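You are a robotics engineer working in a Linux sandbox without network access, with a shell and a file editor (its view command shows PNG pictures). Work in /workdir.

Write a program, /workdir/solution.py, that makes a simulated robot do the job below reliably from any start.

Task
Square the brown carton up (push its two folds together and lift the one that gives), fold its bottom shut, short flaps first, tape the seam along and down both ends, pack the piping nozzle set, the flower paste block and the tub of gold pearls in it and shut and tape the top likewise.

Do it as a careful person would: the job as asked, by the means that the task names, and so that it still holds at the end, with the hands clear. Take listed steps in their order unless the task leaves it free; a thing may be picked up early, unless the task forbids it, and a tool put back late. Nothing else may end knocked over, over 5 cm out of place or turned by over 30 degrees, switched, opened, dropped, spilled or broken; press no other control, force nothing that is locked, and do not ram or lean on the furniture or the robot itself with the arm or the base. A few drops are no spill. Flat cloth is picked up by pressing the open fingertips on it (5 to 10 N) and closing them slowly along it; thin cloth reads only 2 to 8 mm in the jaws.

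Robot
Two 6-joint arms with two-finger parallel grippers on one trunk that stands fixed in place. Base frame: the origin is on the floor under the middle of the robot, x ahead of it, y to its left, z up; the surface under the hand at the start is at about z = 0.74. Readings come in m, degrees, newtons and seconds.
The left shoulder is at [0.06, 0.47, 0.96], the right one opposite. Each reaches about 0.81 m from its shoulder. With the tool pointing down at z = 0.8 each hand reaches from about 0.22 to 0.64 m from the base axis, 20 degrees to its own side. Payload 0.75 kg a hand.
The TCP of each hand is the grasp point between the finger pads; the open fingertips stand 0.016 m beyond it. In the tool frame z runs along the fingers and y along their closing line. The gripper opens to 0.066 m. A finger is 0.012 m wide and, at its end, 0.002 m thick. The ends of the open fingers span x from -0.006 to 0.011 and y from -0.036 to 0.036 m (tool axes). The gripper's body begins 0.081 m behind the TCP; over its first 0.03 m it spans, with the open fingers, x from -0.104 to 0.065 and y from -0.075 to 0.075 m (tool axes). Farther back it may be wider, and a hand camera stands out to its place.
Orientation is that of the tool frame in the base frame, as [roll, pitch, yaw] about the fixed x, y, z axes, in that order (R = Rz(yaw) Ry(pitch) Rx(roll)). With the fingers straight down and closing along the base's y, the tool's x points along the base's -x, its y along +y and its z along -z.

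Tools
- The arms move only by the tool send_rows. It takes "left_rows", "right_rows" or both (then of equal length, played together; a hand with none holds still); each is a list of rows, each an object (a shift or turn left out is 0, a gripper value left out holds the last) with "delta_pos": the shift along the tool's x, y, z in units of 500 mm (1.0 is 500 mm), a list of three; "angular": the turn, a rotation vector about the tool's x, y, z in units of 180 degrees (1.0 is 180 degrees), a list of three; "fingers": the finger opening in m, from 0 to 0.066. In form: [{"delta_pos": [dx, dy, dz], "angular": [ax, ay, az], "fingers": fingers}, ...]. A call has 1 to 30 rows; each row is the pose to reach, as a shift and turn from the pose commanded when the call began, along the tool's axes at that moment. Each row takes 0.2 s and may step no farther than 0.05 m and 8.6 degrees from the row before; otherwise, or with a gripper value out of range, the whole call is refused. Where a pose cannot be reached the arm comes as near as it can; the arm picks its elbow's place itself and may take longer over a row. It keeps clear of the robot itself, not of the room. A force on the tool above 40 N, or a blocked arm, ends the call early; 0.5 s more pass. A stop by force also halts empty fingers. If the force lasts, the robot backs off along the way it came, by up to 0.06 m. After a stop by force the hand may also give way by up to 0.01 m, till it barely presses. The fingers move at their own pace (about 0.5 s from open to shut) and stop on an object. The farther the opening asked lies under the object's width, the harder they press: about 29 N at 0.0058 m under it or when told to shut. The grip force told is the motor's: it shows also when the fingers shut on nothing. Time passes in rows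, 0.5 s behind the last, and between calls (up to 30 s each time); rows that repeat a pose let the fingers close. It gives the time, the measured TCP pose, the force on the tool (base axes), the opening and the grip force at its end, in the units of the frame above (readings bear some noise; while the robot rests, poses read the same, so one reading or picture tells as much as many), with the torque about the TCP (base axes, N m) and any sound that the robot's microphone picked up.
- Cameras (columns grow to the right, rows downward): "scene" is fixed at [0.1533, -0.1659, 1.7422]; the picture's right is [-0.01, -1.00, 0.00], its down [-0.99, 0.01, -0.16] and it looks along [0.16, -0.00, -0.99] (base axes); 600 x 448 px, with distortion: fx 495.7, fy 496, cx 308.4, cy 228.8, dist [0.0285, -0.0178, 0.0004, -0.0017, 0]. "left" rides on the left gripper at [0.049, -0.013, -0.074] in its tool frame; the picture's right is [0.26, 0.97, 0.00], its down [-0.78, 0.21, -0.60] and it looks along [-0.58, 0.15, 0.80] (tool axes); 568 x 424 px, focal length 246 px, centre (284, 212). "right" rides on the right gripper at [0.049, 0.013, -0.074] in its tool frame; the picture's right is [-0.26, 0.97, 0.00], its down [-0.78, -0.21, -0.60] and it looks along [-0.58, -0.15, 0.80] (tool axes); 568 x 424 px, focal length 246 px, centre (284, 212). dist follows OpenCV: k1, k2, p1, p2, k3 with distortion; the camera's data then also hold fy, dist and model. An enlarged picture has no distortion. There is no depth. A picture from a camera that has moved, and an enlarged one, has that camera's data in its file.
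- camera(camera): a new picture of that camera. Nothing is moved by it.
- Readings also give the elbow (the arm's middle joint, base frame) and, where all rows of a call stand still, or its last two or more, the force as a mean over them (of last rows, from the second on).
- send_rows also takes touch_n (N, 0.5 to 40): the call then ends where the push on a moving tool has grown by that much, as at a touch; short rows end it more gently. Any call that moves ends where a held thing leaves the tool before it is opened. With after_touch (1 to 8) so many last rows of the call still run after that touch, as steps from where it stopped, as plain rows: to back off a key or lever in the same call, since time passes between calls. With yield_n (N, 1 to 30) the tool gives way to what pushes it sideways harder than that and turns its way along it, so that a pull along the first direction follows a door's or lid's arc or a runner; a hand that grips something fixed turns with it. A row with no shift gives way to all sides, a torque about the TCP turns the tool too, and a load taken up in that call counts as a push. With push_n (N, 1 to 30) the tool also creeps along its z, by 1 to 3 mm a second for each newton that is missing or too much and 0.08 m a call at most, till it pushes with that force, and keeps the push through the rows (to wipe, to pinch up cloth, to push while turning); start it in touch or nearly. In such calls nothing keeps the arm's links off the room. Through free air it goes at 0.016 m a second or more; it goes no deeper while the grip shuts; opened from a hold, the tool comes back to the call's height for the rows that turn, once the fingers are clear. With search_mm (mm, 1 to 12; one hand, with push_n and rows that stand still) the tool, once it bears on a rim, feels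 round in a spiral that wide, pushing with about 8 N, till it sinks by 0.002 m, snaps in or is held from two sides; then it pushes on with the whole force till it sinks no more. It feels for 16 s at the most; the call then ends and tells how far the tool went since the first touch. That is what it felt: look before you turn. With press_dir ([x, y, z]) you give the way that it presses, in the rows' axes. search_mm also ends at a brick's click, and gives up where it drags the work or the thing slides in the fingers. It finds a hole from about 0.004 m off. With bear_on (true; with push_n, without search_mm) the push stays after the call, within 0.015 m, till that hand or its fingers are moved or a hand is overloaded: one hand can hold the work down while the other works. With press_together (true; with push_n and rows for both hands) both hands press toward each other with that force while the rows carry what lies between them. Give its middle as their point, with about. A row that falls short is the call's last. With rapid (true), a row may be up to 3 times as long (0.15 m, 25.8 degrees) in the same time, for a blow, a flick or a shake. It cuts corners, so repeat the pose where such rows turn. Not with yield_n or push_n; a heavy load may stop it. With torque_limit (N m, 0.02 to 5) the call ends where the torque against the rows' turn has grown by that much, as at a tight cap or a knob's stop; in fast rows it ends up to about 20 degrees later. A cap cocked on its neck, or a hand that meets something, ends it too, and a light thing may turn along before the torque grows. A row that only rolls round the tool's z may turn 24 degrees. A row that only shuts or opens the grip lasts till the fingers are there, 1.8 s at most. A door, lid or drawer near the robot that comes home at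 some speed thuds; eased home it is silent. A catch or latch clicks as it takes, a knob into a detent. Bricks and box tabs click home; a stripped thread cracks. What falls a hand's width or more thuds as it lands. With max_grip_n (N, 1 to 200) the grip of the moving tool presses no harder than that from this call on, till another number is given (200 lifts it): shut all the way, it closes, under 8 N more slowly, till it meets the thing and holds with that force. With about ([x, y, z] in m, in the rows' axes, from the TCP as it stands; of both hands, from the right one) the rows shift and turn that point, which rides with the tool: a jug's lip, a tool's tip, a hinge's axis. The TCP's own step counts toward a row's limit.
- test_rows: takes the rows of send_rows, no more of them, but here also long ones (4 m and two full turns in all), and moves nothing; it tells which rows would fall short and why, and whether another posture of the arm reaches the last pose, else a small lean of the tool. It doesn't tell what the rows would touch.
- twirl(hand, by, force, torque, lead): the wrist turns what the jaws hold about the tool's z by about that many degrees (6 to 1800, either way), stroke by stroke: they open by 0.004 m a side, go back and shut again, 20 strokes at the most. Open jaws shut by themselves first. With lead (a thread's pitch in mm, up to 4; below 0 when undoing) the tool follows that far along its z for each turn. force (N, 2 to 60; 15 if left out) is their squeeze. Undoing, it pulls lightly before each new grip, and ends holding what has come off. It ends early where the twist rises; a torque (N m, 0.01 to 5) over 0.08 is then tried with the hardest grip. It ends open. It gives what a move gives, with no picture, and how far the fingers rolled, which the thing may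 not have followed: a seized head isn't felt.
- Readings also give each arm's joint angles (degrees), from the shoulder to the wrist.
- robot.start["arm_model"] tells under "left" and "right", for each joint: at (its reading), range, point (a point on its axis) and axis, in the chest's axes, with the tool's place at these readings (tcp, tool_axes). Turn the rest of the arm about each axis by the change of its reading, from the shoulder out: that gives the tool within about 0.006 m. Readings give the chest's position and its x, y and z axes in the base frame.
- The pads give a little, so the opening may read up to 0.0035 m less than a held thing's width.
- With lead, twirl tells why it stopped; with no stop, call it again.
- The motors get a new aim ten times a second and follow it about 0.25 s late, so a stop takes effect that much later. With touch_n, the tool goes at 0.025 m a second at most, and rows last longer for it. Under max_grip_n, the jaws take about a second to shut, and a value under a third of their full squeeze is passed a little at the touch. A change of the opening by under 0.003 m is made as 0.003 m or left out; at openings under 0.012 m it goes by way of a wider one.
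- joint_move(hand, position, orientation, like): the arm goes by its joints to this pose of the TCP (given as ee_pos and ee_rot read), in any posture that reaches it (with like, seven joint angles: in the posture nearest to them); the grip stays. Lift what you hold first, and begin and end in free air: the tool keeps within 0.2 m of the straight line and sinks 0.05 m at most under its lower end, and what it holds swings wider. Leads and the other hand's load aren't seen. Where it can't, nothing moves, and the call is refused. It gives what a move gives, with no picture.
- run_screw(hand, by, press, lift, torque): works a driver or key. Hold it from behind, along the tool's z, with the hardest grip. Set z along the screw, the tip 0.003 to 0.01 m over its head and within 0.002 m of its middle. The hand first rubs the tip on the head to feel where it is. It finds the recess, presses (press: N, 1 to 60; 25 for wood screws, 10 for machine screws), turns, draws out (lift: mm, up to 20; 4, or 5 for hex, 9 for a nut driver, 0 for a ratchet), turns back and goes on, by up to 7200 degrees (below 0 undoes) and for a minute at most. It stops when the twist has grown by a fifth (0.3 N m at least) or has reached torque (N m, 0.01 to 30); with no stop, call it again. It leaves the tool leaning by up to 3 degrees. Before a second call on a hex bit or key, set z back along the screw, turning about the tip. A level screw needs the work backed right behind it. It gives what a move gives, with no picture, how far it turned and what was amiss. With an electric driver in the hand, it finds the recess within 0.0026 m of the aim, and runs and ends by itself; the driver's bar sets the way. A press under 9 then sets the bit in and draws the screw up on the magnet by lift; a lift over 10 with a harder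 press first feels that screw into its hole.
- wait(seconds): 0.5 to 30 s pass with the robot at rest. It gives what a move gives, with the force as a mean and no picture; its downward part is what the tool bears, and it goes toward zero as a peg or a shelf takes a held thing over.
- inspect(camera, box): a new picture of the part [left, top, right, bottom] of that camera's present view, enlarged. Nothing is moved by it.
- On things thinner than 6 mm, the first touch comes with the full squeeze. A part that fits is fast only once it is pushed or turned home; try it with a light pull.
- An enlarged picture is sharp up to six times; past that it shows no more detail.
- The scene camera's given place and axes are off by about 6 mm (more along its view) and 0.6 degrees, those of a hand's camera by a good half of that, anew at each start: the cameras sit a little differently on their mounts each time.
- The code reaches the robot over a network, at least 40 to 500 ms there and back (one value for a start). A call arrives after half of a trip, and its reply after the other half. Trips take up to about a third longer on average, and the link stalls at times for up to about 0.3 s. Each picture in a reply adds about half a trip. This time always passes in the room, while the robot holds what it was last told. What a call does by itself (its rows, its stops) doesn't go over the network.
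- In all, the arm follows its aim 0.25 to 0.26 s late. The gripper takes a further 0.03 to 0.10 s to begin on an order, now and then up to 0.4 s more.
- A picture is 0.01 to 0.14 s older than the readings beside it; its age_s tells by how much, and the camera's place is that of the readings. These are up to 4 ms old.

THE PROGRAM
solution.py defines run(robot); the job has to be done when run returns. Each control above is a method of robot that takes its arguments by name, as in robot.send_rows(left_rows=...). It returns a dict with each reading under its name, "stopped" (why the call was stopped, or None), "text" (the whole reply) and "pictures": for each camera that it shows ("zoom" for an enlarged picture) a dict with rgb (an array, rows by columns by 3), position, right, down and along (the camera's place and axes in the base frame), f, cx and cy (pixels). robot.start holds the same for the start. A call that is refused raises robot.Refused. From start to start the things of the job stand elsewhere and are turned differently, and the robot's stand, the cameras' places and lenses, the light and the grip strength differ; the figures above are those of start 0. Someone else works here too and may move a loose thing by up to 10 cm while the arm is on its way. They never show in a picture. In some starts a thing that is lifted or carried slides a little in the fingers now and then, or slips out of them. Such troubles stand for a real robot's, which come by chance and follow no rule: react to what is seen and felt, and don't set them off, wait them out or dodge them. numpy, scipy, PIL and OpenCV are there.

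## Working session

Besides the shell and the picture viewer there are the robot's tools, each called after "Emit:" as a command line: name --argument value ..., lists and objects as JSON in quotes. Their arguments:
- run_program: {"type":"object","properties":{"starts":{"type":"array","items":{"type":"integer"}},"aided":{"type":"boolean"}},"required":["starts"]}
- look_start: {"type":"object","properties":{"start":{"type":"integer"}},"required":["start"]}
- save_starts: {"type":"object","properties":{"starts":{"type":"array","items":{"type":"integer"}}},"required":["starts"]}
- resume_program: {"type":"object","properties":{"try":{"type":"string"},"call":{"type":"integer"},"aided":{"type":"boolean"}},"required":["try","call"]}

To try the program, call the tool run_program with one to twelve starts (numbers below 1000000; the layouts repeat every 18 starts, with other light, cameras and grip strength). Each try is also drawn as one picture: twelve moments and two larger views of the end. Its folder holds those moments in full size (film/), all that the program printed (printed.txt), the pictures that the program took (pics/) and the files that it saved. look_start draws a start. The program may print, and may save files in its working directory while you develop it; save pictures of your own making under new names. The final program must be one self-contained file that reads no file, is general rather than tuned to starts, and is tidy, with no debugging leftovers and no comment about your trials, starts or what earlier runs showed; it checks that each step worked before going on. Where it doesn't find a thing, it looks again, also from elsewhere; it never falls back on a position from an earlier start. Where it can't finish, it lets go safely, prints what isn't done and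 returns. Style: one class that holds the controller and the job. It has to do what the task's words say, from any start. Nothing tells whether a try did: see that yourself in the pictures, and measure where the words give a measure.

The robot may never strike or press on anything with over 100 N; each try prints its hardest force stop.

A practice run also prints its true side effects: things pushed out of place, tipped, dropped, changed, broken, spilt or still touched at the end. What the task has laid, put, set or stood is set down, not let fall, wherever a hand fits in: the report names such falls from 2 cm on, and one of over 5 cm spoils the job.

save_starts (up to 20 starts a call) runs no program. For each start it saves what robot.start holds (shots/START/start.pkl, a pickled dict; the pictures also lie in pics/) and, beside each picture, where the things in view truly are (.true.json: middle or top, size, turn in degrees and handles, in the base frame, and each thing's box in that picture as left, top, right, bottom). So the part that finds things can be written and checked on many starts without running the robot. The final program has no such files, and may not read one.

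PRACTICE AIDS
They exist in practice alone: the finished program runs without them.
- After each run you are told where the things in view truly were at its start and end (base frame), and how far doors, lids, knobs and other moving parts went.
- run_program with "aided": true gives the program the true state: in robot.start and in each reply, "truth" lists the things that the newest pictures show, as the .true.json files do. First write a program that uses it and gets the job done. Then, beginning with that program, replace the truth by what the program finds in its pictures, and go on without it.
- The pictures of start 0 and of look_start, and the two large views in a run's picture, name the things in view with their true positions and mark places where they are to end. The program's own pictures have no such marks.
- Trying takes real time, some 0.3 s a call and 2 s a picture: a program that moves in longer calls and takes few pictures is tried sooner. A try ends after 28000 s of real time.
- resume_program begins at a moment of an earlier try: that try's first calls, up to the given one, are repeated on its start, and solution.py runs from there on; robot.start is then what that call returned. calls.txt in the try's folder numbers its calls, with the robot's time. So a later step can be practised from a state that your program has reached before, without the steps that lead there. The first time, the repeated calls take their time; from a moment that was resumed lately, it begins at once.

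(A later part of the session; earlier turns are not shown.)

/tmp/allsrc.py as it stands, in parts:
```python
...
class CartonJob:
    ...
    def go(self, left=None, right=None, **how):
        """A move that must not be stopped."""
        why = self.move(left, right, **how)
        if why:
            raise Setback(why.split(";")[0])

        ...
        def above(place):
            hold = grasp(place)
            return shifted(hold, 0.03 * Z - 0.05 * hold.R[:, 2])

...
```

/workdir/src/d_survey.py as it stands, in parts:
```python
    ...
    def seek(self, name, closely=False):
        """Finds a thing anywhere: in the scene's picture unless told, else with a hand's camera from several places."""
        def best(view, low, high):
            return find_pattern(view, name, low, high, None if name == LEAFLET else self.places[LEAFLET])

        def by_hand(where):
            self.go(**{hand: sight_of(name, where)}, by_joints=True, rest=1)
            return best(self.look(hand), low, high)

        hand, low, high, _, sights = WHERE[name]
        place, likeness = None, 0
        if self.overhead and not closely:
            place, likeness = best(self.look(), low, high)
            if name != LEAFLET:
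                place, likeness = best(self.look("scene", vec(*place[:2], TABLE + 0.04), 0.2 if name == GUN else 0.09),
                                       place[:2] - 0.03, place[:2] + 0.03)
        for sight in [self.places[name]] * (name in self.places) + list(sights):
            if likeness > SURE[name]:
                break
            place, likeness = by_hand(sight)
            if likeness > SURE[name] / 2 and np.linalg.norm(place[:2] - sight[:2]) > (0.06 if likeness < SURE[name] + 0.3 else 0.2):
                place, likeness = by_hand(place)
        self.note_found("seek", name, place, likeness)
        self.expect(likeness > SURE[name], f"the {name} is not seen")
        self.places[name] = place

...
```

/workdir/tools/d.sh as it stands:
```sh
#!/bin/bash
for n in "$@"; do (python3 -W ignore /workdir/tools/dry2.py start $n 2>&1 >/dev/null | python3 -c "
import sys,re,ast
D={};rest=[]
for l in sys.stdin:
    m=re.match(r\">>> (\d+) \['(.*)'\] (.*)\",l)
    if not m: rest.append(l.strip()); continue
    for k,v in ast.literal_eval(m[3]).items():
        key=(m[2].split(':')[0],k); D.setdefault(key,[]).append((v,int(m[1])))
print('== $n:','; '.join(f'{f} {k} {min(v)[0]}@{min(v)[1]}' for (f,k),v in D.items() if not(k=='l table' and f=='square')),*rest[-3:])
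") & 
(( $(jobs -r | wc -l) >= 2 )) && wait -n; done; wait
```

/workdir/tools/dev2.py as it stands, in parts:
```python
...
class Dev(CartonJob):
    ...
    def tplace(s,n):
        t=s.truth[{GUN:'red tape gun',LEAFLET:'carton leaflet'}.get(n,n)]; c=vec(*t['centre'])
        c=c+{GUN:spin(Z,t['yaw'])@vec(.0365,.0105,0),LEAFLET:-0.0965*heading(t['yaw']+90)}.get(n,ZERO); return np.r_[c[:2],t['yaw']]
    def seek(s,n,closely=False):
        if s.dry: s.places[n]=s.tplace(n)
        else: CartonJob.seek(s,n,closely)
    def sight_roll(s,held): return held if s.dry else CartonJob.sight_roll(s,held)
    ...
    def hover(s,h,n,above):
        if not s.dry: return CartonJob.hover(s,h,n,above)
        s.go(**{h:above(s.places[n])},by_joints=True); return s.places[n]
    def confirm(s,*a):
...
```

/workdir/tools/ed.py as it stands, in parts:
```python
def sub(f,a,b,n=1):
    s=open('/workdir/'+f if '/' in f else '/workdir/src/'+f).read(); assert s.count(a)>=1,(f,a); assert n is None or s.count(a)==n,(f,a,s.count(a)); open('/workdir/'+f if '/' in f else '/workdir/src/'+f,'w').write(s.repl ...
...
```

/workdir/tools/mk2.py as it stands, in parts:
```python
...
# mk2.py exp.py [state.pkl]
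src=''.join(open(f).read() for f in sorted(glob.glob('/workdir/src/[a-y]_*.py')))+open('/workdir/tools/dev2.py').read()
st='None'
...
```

Emit:
run_program --starts '[31,138,108,101,17,25,200,201]' --aided true

```text
start 31: the program ran to its end; ended at 95 s after 34 calls; force stops 0; side effects: none; picture: runs/071_start31/film.png
truly, at the start (base frame, m): brown carton middle [0.445, -0.201, 0.742], turned -116.0 degrees; piping nozzle set middle [0.354, 0.029, 0.76], turned -83.0 degrees; brown carton inside top [0.405, -0.181, 0.818], turned -116.0 degrees; flower paste block middle [0.439, 0.005, 0.757], turned -93.0 degrees; tub of gold pearls middle [0.525, 0.002, 0.772], turned -73.0 degrees; brown carton left bottom flap middle [0.382, -0.137, 0.748], turned to 0.0 degrees (shut 90.0, open 0.0); brown carton front bottom flap middle [0.365, -0.162, 0.742], turned to 0.0 degrees (shut 90.0, open 0.0); brown carton back wall middle [0.38, -0.336, 0.751], turned to 178.0 degrees (shut 90.0, open 0.0); brown carton back bottom flap middle [0.3, -0.297, 0.751], turned to 0.0 degrees (shut 90.0, open 0.0); brown carton right wall middle [0.367, -0.363, 0.744], turned to 2.0 degrees (shut 90.0, open 0.0); brown carton right bottom flap middle [0.29, -0.326, 0.744], turned to -0.0 degrees (shut 90.0, open 0.0); brown carton left wall middle [0.458, -0.174, 0.748], turned to 2.0 degrees (shut 90.0, open 0.0); brown carton back top flap middle [0.46, -0.374, 0.751], turned to 0.0 degrees (shut 90.0, open 0.0); brown carton right top flap middle [0.443, -0.4, 0.744], turned to -0.0 degrees (shut 90.0, open 0.0); brown carton front top flap middle [0.525, -0.239, 0.742], turned to 0.0 degrees (shut 90.0, open 0.0); brown carton left top flap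 middle [0.535, -0.21, 0.748], turned to 0.0 degrees (shut 90.0, open 0.0)
truly, at the end (base frame, m): piping nozzle set middle [0.354, 0.029, 0.76], turned -83.0 degrees; brown carton inside top [0.405, -0.181, 0.818], turned -116.0 degrees; flower paste block middle [0.439, 0.005, 0.757], turned -93.0 degrees; tub of gold pearls middle [0.525, 0.002, 0.772], turned -73.0 degrees; red tape gun middle [0.43, -0.577, 0.769], turned 14.0 degrees
truly, parts that move: brown carton left bottom flap turns from 90 (shut) to 0 (open) degrees: 0 at the start, 0 to 0 on the way, 0 at the end; brown carton front bottom flap turns from 90 (shut) to 0 (open) degrees: 0 at the start, 0 to 0 on the way, 0 at the end; brown carton back wall turns from 90 (shut) to 0 (open) degrees: 178 at the start, 178 to 178 on the way, 178 at the end; brown carton back bottom flap turns from 90 (shut) to 0 (open) degrees: 0 at the start, 0 to 0 on the way, 0 at the end; brown carton right wall turns from 90 (shut) to 0 (open) degrees: 2 at the start, 2 to 2 on the way, 2 at the end; brown carton right bottom flap turns from 90 (shut) to 0 (open) degrees: -0 at the start, -0 to -0 on the way, -0 at the end; brown carton left wall turns from 90 (shut) to 0 (open) degrees: 2 at the start, 2 to 2 on the way, 2 at the end; brown carton back top flap turns from 90 (shut) to 0 (open) degrees: 0 at the start, 0 to 0 on the way, 0 at the end
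FAIL KeyError('leaflet') ['job:2234', 'prepare:2007', 'attempt:1113', 'seek:2145', 'seek:1224']

start 138: the program ran to its end; ended at 76 s after 28 calls; force stops 0; side effects: none; picture: runs/071_start138/film.png
truly, at the start (base frame, m): brown carton middle [0.346, -0.027, 0.742], turned -103.0 degrees; piping nozzle set middle [0.243, 0.197, 0.76], turned -85.0 degrees; brown carton inside top [0.302, -0.017, 0.818], turned -103.0 degrees; flower paste block middle [0.334, 0.194, 0.757], turned -75.0 degrees; tub of gold pearls middle [0.435, 0.198, 0.772], turned -106.0 degrees; brown carton back wall middle [0.312, -0.173, 0.751], turned to 178.0 degrees (shut 90.0, open 0.0); brown carton back top flap middle [0.398, -0.193, 0.751], turned to 0.0 degrees (shut 90.0, open 0.0); brown carton back bottom flap middle [0.225, -0.153, 0.751], turned to 0.0 degrees (shut 90.0, open 0.0); brown carton left wall middle [0.352, 0.002, 0.748], turned to 2.0 degrees (shut 90.0, open 0.0); brown carton front top flap middle [0.432, -0.047, 0.742], turned to 0.0 degrees (shut 90.0, open 0.0); brown carton left top flap middle [0.435, -0.017, 0.748], turned to 0.0 degrees (shut 90.0, open 0.0); brown carton front bottom flap middle [0.259, -0.007, 0.742], turned to 0.0 degrees (shut 90.0, open 0.0); brown carton left bottom flap middle [0.27, 0.021, 0.748], turned to 0.0 degrees (shut 90.0, open 0.0); carton leaflet middle [0.63, -0.135, 0.873], turned -91.0 degrees; red tape gun middle [0.349, -0.373, 0.769], turned 22.0 degrees
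truly, at the end (base frame, m): brown carton middle [0.346, -0.027, 0.742], turned -103.0 degrees; piping nozzle set middle [0.243, 0.197, 0.76], turned -85.0 degrees; brown carton inside top [0.302, -0.017, 0.818], turned -103.0 degrees; flower paste block middle [0.334, 0.194, 0.757], turned -75.0 degrees; tub of gold pearls middle [0.435, 0.198, 0.772], turned -106.0 degrees
truly, parts that move: brown carton back wall turns from 90 (shut) to 0 (open) degrees: 178 at the start, 178 to 178 on the way, 178 at the end; brown carton back top flap turns from 90 (shut) to 0 (open) degrees: 0 at the start, 0 to 0 on the way, 0 at the end; brown carton back bottom flap turns from 90 (shut) to 0 (open) degrees: 0 at the start, 0 to 0 on the way, 0 at the end; brown carton left wall turns from 90 (shut) to 0 (open) degrees: 2 at the start, 2 to 2 on the way, 2 at the end; brown carton front top flap turns from 90 (shut) to 0 (open) degrees: 0 at the start, 0 to 0 on the way, 0 at the end; brown carton left top flap turns from 90 (shut) to 0 (open) degrees: 0 at the start, 0 to 0 on the way, 0 at the end; brown carton front bottom flap turns from 90 (shut) to 0 (open) degrees: 0 at the start, 0 to 0 on the way, 0 at the end; brown carton left bottom flap turns from 90 (shut) to 0 (open) degrees: 0 at the start, 0 to 0 on the way, 0 at the end
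FAIL KeyError('leaflet') ['job:2234', 'prepare:2007', 'attempt:1113', 'seek:2145', 'seek:1224']

start 108: the program ran to its end; ended at 80 s after 28 calls; force stops 0; side effects: none; picture: runs/071_start108/film.png
truly, at the start (base frame, m): brown carton middle [0.32, -0.15, 0.742], turned -90.0 degrees; piping nozzle set middle [0.276, 0.102, 0.76], turned 77.0 degrees; brown carton inside top [0.275, -0.15, 0.818], turned -90.0 degrees; flower paste block middle [0.35, 0.075, 0.757], turned -90.0 degrees; tub of gold pearls middle [0.445, 0.055, 0.772], turned -90.0 degrees; brown carton left wall middle [0.32, -0.12, 0.748], turned to 2.0 degrees (shut 90.0, open 0.0); brown carton left top flap middle [0.405, -0.12, 0.748], turned to 0.0 degrees (shut 90.0, open 0.0); brown carton left bottom flap middle [0.235, -0.12, 0.748], turned to 0.0 degrees (shut 90.0, open 0.0); brown carton front top flap middle [0.409, -0.15, 0.742], turned to 0.0 degrees (shut 90.0, open 0.0); brown carton back wall middle [0.32, -0.3, 0.751], turned to 178.0 degrees (shut 90.0, open 0.0); brown carton back top flap middle [0.409, -0.3, 0.751], turned to 0.0 degrees (shut 90.0, open 0.0); brown carton front bottom flap middle [0.231, -0.15, 0.742], turned to 0.0 degrees (shut 90.0, open 0.0); brown carton right wall middle [0.32, -0.33, 0.744], turned to 2.0 degrees (shut 90.0, open 0.0); brown carton right top flap middle [0.405, -0.33, 0.744], turned to -0.0 degrees (shut 90.0, open 0.0); brown carton back bottom flap middle [0.231, -0.3, 0.751], turned to 0.0 degrees (shut 90.0, open 0.0); brown carton right bottom flap middle [0.235, -0.33, 0.744], turned to -0.0 degrees (shut 90.0, open 0.0)
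truly, at the end (base frame, m): piping nozzle set middle [0.276, 0.102, 0.76], turned 77.0 degrees; brown carton inside top [0.275, -0.15, 0.818], turned -90.0 degrees; flower paste block middle [0.35, 0.075, 0.757], turned -90.0 degrees; tub of gold pearls middle [0.445, 0.055, 0.772], turned -90.0 degrees; red tape gun middle [0.345, -0.545, 0.769], turned 10.0 degrees
truly, parts that move: brown carton left wall turns from 90 (shut) to 0 (open) degrees: 2 at the start, 2 to 2 on the way, 2 at the end; brown carton left top flap turns from 90 (shut) to 0 (open) degrees: 0 at the start, 0 to 0 on the way, 0 at the end; brown carton left bottom flap turns from 90 (shut) to 0 (open) degrees: 0 at the start, 0 to 0 on the way, 0 at the end; brown carton front top flap turns from 90 (shut) to 0 (open) degrees: 0 at the start, 0 to 0 on the way, 0 at the end; brown carton back wall turns from 90 (shut) to 0 (open) degrees: 178 at the start, 178 to 178 on the way, 178 at the end; brown carton back top flap turns from 90 (shut) to 0 (open) degrees: 0 at the start, 0 to 0 on the way, 0 at the end; brown carton front bottom flap turns from 90 (shut) to 0 (open) degrees: 0 at the start, 0 to 0 on the way, 0 at the end; brown carton right wall turns from 90 (shut) to 0 (open) degrees: 2 at the start, 2 to 2 on the way, 2 at the end
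FAIL KeyError('leaflet') ['job:2234', 'prepare:2007', 'attempt:1113', 'seek:2145', 'seek:1224']

start 101: the program ran to its end; ended at 75 s after 28 calls; force stops 0; side effects: none; picture: runs/071_start101/film.png
truly, at the start (base frame, m): brown carton middle [0.32, -0.1, 0.742], turned -90.0 degrees; piping nozzle set middle [0.239, 0.066, 0.76], turned -116.0 degrees; flower paste block middle [0.366, 0.084, 0.757], turned 67.0 degrees; tub of gold pearls middle [0.445, 0.105, 0.772], turned -90.0 degrees; brown carton back top flap middle [0.409, -0.25, 0.751], turned to 0.0 degrees (shut 90.0, open 0.0); brown carton front top flap middle [0.409, -0.1, 0.742], turned to 0.0 degrees (shut 90.0, open 0.0); brown carton back wall middle [0.32, -0.25, 0.751], turned to 178.0 degrees (shut 90.0, open 0.0); brown carton left top flap middle [0.405, -0.07, 0.748], turned to 0.0 degrees (shut 90.0, open 0.0); brown carton left wall middle [0.32, -0.07, 0.748], turned to 2.0 degrees (shut 90.0, open 0.0); brown carton right top flap middle [0.405, -0.28, 0.744], turned to -0.0 degrees (shut 90.0, open 0.0); brown carton right wall middle [0.32, -0.28, 0.744], turned to 2.0 degrees (shut 90.0, open 0.0); brown carton back bottom flap middle [0.231, -0.25, 0.751], turned to 0.0 degrees (shut 90.0, open 0.0); brown carton left bottom flap middle [0.235, -0.07, 0.748], turned to 0.0 degrees (shut 90.0, open 0.0); carton leaflet middle [0.64, -0.175, 0.873], turned -90.0 degrees; brown carton right bottom flap middle [0.235, -0.28, 0.744], turned to -0.0 degrees (shut 90.0, open 0.0); red tape gun middle [0.345, -0.495, 0.769], turned 10.0 degrees
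truly, at the end (base frame, m): brown carton middle [0.32, -0.1, 0.742], turned -90.0 degrees; piping nozzle set middle [0.239, 0.066, 0.76], turned -116.0 degrees; brown carton inside top [0.275, -0.1, 0.818], turned -90.0 degrees; flower paste block middle [0.366, 0.084, 0.757], turned 67.0 degrees; tub of gold pearls middle [0.445, 0.105, 0.772], turned -90.0 degrees; red tape gun middle [0.345, -0.495, 0.769], turned 10.0 degrees
truly, parts that move: brown carton back top flap turns from 90 (shut) to 0 (open) degrees: 0 at the start, 0 to 0 on the way, 0 at the end; brown carton front top flap turns from 90 (shut) to 0 (open) degrees: 0 at the start, 0 to 0 on the way, 0 at the end; brown carton back wall turns from 90 (shut) to 0 (open) degrees: 178 at the start, 178 to 178 on the way, 178 at the end; brown carton left top flap turns from 90 (shut) to 0 (open) degrees: 0 at the start, 0 to 0 on the way, 0 at the end; brown carton left wall turns from 90 (shut) to 0 (open) degrees: 2 at the start, 2 to 2 on the way, 2 at the end; brown carton right top flap turns from 90 (shut) to 0 (open) degrees: -0 at the start, -0 to -0 on the way, -0 at the end; brown carton right wall turns from 90 (shut) to 0 (open) degrees: 2 at the start, 2 to 2 on the way, 2 at the end; brown carton back bottom flap turns from 90 (shut) to 0 (open) degrees: 0 at the start, 0 to 0 on the way, 0 at the end
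FAIL KeyError('leaflet') ['job:2234', 'prepare:2007', 'attempt:1113', 'seek:2145', 'seek:1224']

start 17: the program ran to its end; ended at 70 s after 26 calls; force stops 0; side effects: none; picture: runs/071_start17/film.png
truly, at the start (base frame, m): brown carton middle [0.32, -0.1, 0.742], turned -90.0 degrees; piping nozzle set middle [0.23, 0.092, 0.76], turned -169.0 degrees; brown carton inside top [0.275, -0.1, 0.818], turned -90.0 degrees; flower paste block middle [0.35, 0.125, 0.757], turned -90.0 degrees; tub of gold pearls middle [0.445, 0.105, 0.772], turned -90.0 degrees; red tape gun middle [0.345, -0.495, 0.769], turned 10.0 degrees; brown carton left wall middle [0.32, -0.07, 0.748], turned to 2.0 degrees (shut 90.0, open 0.0); brown carton left top flap middle [0.405, -0.07, 0.748], turned to 0.0 degrees (shut 90.0, open 0.0); brown carton left bottom flap middle [0.235, -0.07, 0.748], turned to 0.0 degrees (shut 90.0, open 0.0); brown carton right top flap middle [0.405, -0.28, 0.744], turned to -0.0 degrees (shut 90.0, open 0.0); brown carton front top flap middle [0.409, -0.1, 0.742], turned to 0.0 degrees (shut 90.0, open 0.0); brown carton back top flap middle [0.409, -0.25, 0.751], turned to 0.0 degrees (shut 90.0, open 0.0); brown carton front bottom flap middle [0.231, -0.1, 0.742], turned to 0.0 degrees (shut 90.0, open 0.0); brown carton back wall middle [0.32, -0.25, 0.751], turned to 178.0 degrees (shut 90.0, open 0.0); brown carton back bottom flap middle [0.231, -0.25, 0.751], turned to 0.0 degrees (shut 90.0, open 0.0); carton leaflet middle [0.64, -0.175, 0.873], turned -90.0 degrees
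truly, at the end (base frame, m): piping nozzle set middle [0.23, 0.092, 0.76], turned -169.0 degrees; brown carton inside top [0.275, -0.1, 0.818], turned -90.0 degrees; flower paste block middle [0.35, 0.125, 0.757], turned -90.0 degrees; tub of gold pearls middle [0.445, 0.105, 0.772], turned -90.0 degrees; red tape gun middle [0.345, -0.495, 0.769], turned 10.0 degrees
truly, parts that move: brown carton left wall turns from 90 (shut) to 0 (open) degrees: 2 at the start, 2 to 2 on the way, 2 at the end; brown carton left top flap turns from 90 (shut) to 0 (open) degrees: 0 at the start, 0 to 0 on the way, 0 at the end; brown carton left bottom flap turns from 90 (shut) to 0 (open) degrees: 0 at the start, 0 to 0 on the way, 0 at the end; brown carton right top flap turns from 90 (shut) to 0 (open) degrees: -0 at the start, -0 to -0 on the way, -0 at the end; brown carton front top flap turns from 90 (shut) to 0 (open) degrees: 0 at the start, 0 to 0 on the way, 0 at the end; brown carton back top flap turns from 90 (shut) to 0 (open) degrees: 0 at the start, 0 to 0 on the way, 0 at the end; brown carton front bottom flap turns from 90 (shut) to 0 (open) degrees: 0 at the start, 0 to 0 on the way, 0 at the end; brown carton back wall turns from 90 (shut) to 0 (open) degrees: 178 at the start, 178 to 178 on the way, 178 at the end
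FAIL KeyError('leaflet') ['job:2234', 'prepare:2007', 'attempt:1113', 'seek:2145', 'seek:1224']

start 25: the program ran to its end; ended at 70 s after 26 calls; force stops 0; side effects: none; picture: runs/071_start25/film.png
truly, at the start (base frame, m): piping nozzle set middle [0.406, 0.011, 0.76], turned 168.0 degrees; brown carton inside top [0.471, -0.192, 0.818], turned -124.0 degrees; flower paste block middle [0.519, 0.045, 0.757], turned -83.0 degrees; tub of gold pearls middle [0.6, 0.086, 0.772], turned -97.0 degrees; brown carton back bottom flap middle [0.349, -0.291, 0.751], turned to 0.0 degrees (shut 90.0, open 0.0); brown carton back wall middle [0.423, -0.341, 0.751], turned to 178.0 degrees (shut 90.0, open 0.0); brown carton front bottom flap middle [0.434, -0.167, 0.742], turned to 0.0 degrees (shut 90.0, open 0.0); brown carton left bottom flap middle [0.454, -0.144, 0.748], turned to 0.0 degrees (shut 90.0, open 0.0); brown carton left wall middle [0.524, -0.192, 0.748], turned to 2.0 degrees (shut 90.0, open 0.0); brown carton back top flap middle [0.496, -0.391, 0.751], turned to 0.0 degrees (shut 90.0, open 0.0); brown carton front top flap middle [0.581, -0.267, 0.742], turned to 0.0 degrees (shut 90.0, open 0.0); brown carton left top flap middle [0.594, -0.24, 0.748], turned to 0.0 degrees (shut 90.0, open 0.0)
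truly, at the end (base frame, m): piping nozzle set middle [0.406, 0.011, 0.76], turned 168.0 degrees; brown carton inside top [0.471, -0.192, 0.818], turned -124.0 degrees; flower paste block middle [0.519, 0.045, 0.757], turned -83.0 degrees; tub of gold pearls middle [0.6, 0.086, 0.772], turned -97.0 degrees
truly, parts that move: brown carton back bottom flap turns from 90 (shut) to 0 (open) degrees: 0 at the start, 0 to 0 on the way, 0 at the end; brown carton back wall turns from 90 (shut) to 0 (open) degrees: 178 at the start, 178 to 178 on the way, 178 at the end; brown carton front bottom flap turns from 90 (shut) to 0 (open) degrees: 0 at the start, 0 to 0 on the way, 0 at the end; brown carton left bottom flap turns from 90 (shut) to 0 (open) degrees: 0 at the start, 0 to 0 on the way, 0 at the end; brown carton left wall turns from 90 (shut) to 0 (open) degrees: 2 at the start, 2 to 2 on the way, 2 at the end; brown carton back top flap turns from 90 (shut) to 0 (open) degrees: 0 at the start, 0 to 0 on the way, 0 at the end; brown carton front top flap turns from 90 (shut) to 0 (open) degrees: 0 at the start, 0 to 0 on the way, 0 at the end; brown carton left top flap turns from 90 (shut) to 0 (open) degrees: 0 at the start, 0 to 0 on the way, 0 at the end
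FAIL KeyError('leaflet') ['job:2234', 'prepare:2007', 'attempt:1113', 'seek:2145', 'seek:1224']

start 200: the program ran to its end; ended at 77 s after 26 calls; force stops 0; side effects: none; picture: runs/071_start200/film.png
truly, at the start (base frame, m): piping nozzle set middle [0.297, 0.088, 0.76], turned -96.0 degrees; brown carton inside top [0.372, -0.161, 0.818], turned -121.0 degrees; flower paste block middle [0.41, 0.108, 0.757], turned 78.0 degrees; tub of gold pearls middle [0.509, 0.083, 0.772], turned -73.0 degrees; brown carton back top flap middle [0.41, -0.358, 0.751], turned to 0.0 degrees (shut 90.0, open 0.0); brown carton back wall middle [0.334, -0.312, 0.751], turned to 178.0 degrees (shut 90.0, open 0.0); brown carton front top flap middle [0.487, -0.229, 0.742], turned to 0.0 degrees (shut 90.0, open 0.0); brown carton left top flap middle [0.499, -0.201, 0.748], turned to 0.0 degrees (shut 90.0, open 0.0); brown carton left wall middle [0.426, -0.158, 0.748], turned to 2.0 degrees (shut 90.0, open 0.0); brown carton back bottom flap middle [0.258, -0.267, 0.751], turned to 0.0 degrees (shut 90.0, open 0.0); red tape gun middle [0.406, -0.515, 0.769], turned 4.0 degrees; brown carton front bottom flap middle [0.334, -0.138, 0.742], turned to 0.0 degrees (shut 90.0, open 0.0); brown carton left bottom flap middle [0.353, -0.114, 0.748], turned to 0.0 degrees (shut 90.0, open 0.0); carton leaflet middle [0.704, -0.187, 0.873], turned -99.0 degrees
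truly, at the end (base frame, m): piping nozzle set middle [0.297, 0.088, 0.76], turned -96.0 degrees; brown carton inside top [0.372, -0.161, 0.818], turned -121.0 degrees; flower paste block middle [0.41, 0.108, 0.757], turned 78.0 degrees; tub of gold pearls middle [0.509, 0.083, 0.772], turned -73.0 degrees; red tape gun middle [0.406, -0.515, 0.769], turned 4.0 degrees
truly, parts that move: brown carton back top flap turns from 90 (shut) to 0 (open) degrees: 0 at the start, 0 to 0 on the way, 0 at the end; brown carton back wall turns from 90 (shut) to 0 (open) degrees: 178 at the start, 178 to 178 on the way, 178 at the end; brown carton front top flap turns from 90 (shut) to 0 (open) degrees: 0 at the start, 0 to 0 on the way, 0 at the end; brown carton left top flap turns from 90 (shut) to 0 (open) degrees: 0 at the start, 0 to 0 on the way, 0 at the end; brown carton left wall turns from 90 (shut) to 0 (open) degrees: 2 at the start, 2 to 2 on the way, 2 at the end; brown carton back bottom flap turns from 90 (shut) to 0 (open) degrees: 0 at the start, 0 to 0 on the way, 0 at the end; brown carton front bottom flap turns from 90 (shut) to 0 (open) degrees: 0 at the start, 0 to 0 on the way, 0 at the end; brown carton left bottom flap turns from 90 (shut) to 0 (open) degrees: 0 at the start, 0 to 0 on the way, 0 at the end
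FAIL KeyError('leaflet') ['job:2234', 'prepare:2007', 'attempt:1113', 'seek:2145', 'seek:1224']

start 201: the program ran to its end; ended at 74 s after 26 calls; force stops 0; side effects: none; picture: runs/071_start201/film.png
truly, at the start (base frame, m): brown carton middle [0.396, -0.13, 0.742], turned -75.0 degrees; piping nozzle set middle [0.32, 0.071, 0.76], turned -23.0 degrees; brown carton inside top [0.353, -0.142, 0.818], turned -75.0 degrees; flower paste block middle [0.437, 0.096, 0.757], turned -63.0 degrees; tub of gold pearls middle [0.553, 0.106, 0.772], turned -63.0 degrees; brown carton back bottom flap middle [0.351, -0.298, 0.751], turned to 0.0 degrees (shut 90.0, open 0.0); brown carton back wall middle [0.436, -0.275, 0.751], turned to 178.0 degrees (shut 90.0, open 0.0); brown carton front bottom flap middle [0.311, -0.154, 0.742], turned to 0.0 degrees (shut 90.0, open 0.0); brown carton left bottom flap middle [0.306, -0.124, 0.748], turned to 0.0 degrees (shut 90.0, open 0.0); brown carton left wall middle [0.388, -0.101, 0.748], turned to 2.0 degrees (shut 90.0, open 0.0); brown carton back top flap middle [0.522, -0.251, 0.751], turned to 0.0 degrees (shut 90.0, open 0.0); brown carton front top flap middle [0.482, -0.107, 0.742], turned to 0.0 degrees (shut 90.0, open 0.0); brown carton left top flap middle [0.47, -0.079, 0.748], turned to 0.0 degrees (shut 90.0, open 0.0); red tape gun middle [0.427, -0.45, 0.769], turned 13.0 degrees; carton leaflet middle [0.724, -0.183, 0.873], turned -89.0 degrees
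truly, at the end (base frame, m): brown carton middle [0.396, -0.13, 0.742], turned -75.0 degrees; piping nozzle set middle [0.32, 0.071, 0.76], turned -23.0 degrees; brown carton inside top [0.353, -0.142, 0.818], turned -75.0 degrees; flower paste block middle [0.437, 0.096, 0.757], turned -63.0 degrees; tub of gold pearls middle [0.553, 0.106, 0.772], turned -63.0 degrees
truly, parts that move: brown carton back bottom flap turns from 90 (shut) to 0 (open) degrees: 0 at the start, 0 to 0 on the way, 0 at the end; brown carton back wall turns from 90 (shut) to 0 (open) degrees: 178 at the start, 178 to 178 on the way, 178 at the end; brown carton front bottom flap turns from 90 (shut) to 0 (open) degrees: 0 at the start, 0 to 0 on the way, 0 at the end; brown carton left bottom flap turns from 90 (shut) to 0 (open) degrees: 0 at the start, 0 to 0 on the way, 0 at the end; brown carton left wall turns from 90 (shut) to 0 (open) degrees: 2 at the start, 2 to 2 on the way, 2 at the end; brown carton back top flap turns from 90 (shut) to 0 (open) degrees: 0 at the start, 0 to 0 on the way, 0 at the end; brown carton front top flap turns from 90 (shut) to 0 (open) degrees: 0 at the start, 0 to 0 on the way, 0 at the end; brown carton left top flap turns from 90 (shut) to 0 (open) degrees: 0 at the start, 0 to 0 on the way, 0 at the end
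FAIL KeyError('leaflet') ['job:2234', 'prepare:2007', 'attempt:1113', 'seek:2145', 'seek:1224']
```

```bash
cd /workdir; cat > /tmp/e.py <<'E'
exec(open('/workdir/tools/ed.py').read())
sub('d_survey.py','for sight in [self.places[name]] * (name in self.places) + list(sights):','for sight in (self.places[name], *sights) if name in self.places else sights:')
sub('tools/dev2.py','''        if s.dry: s.places[n]=s.tplace(n)
        else: CartonJob.seek(s,n,closely)''','''        if s.dry: qs=iter((1.0,1.2,0.3,2.5,2.5,2.5) if not s.overhead else (2,2,2,2)); globals()['find_pattern']=lambda v,n,*a:(s.places.get(n,s.tplace(n)),next(qs))
        CartonJob.seek(s,n,closely)''')
sub('tools/dev2.py','''        if not s.dry: return CartonJob.hover(s,h,n,above)
        s.go(**{h:above(s.places[n])},by_joints=True); return s.places[n]''','''        if s.dry: globals()['find_pattern']=lambda v,n,*a:(s.places[n],2.5)
        return CartonJob.hover(s,h,n,above)''')
E
python3 /tmp/e.py; python3 tools/mk2.py x/all.py; tools/d.sh 0 12; SIDEWAYS=1 tools/d.sh 13 8
```

```text
== 0: stand_up l plate 10@82; fold_short arms 15@329
== 12: pick l plate 9@19; grip l plate 9@20; stand_up l plate 10@82; fold_short arms 15@327
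== 13: fold_short arms 14@417
== 8: pick l plate 6@44; grip l plate 6@45; stand_up l plate 10@107; fold_short arms 15@422
```

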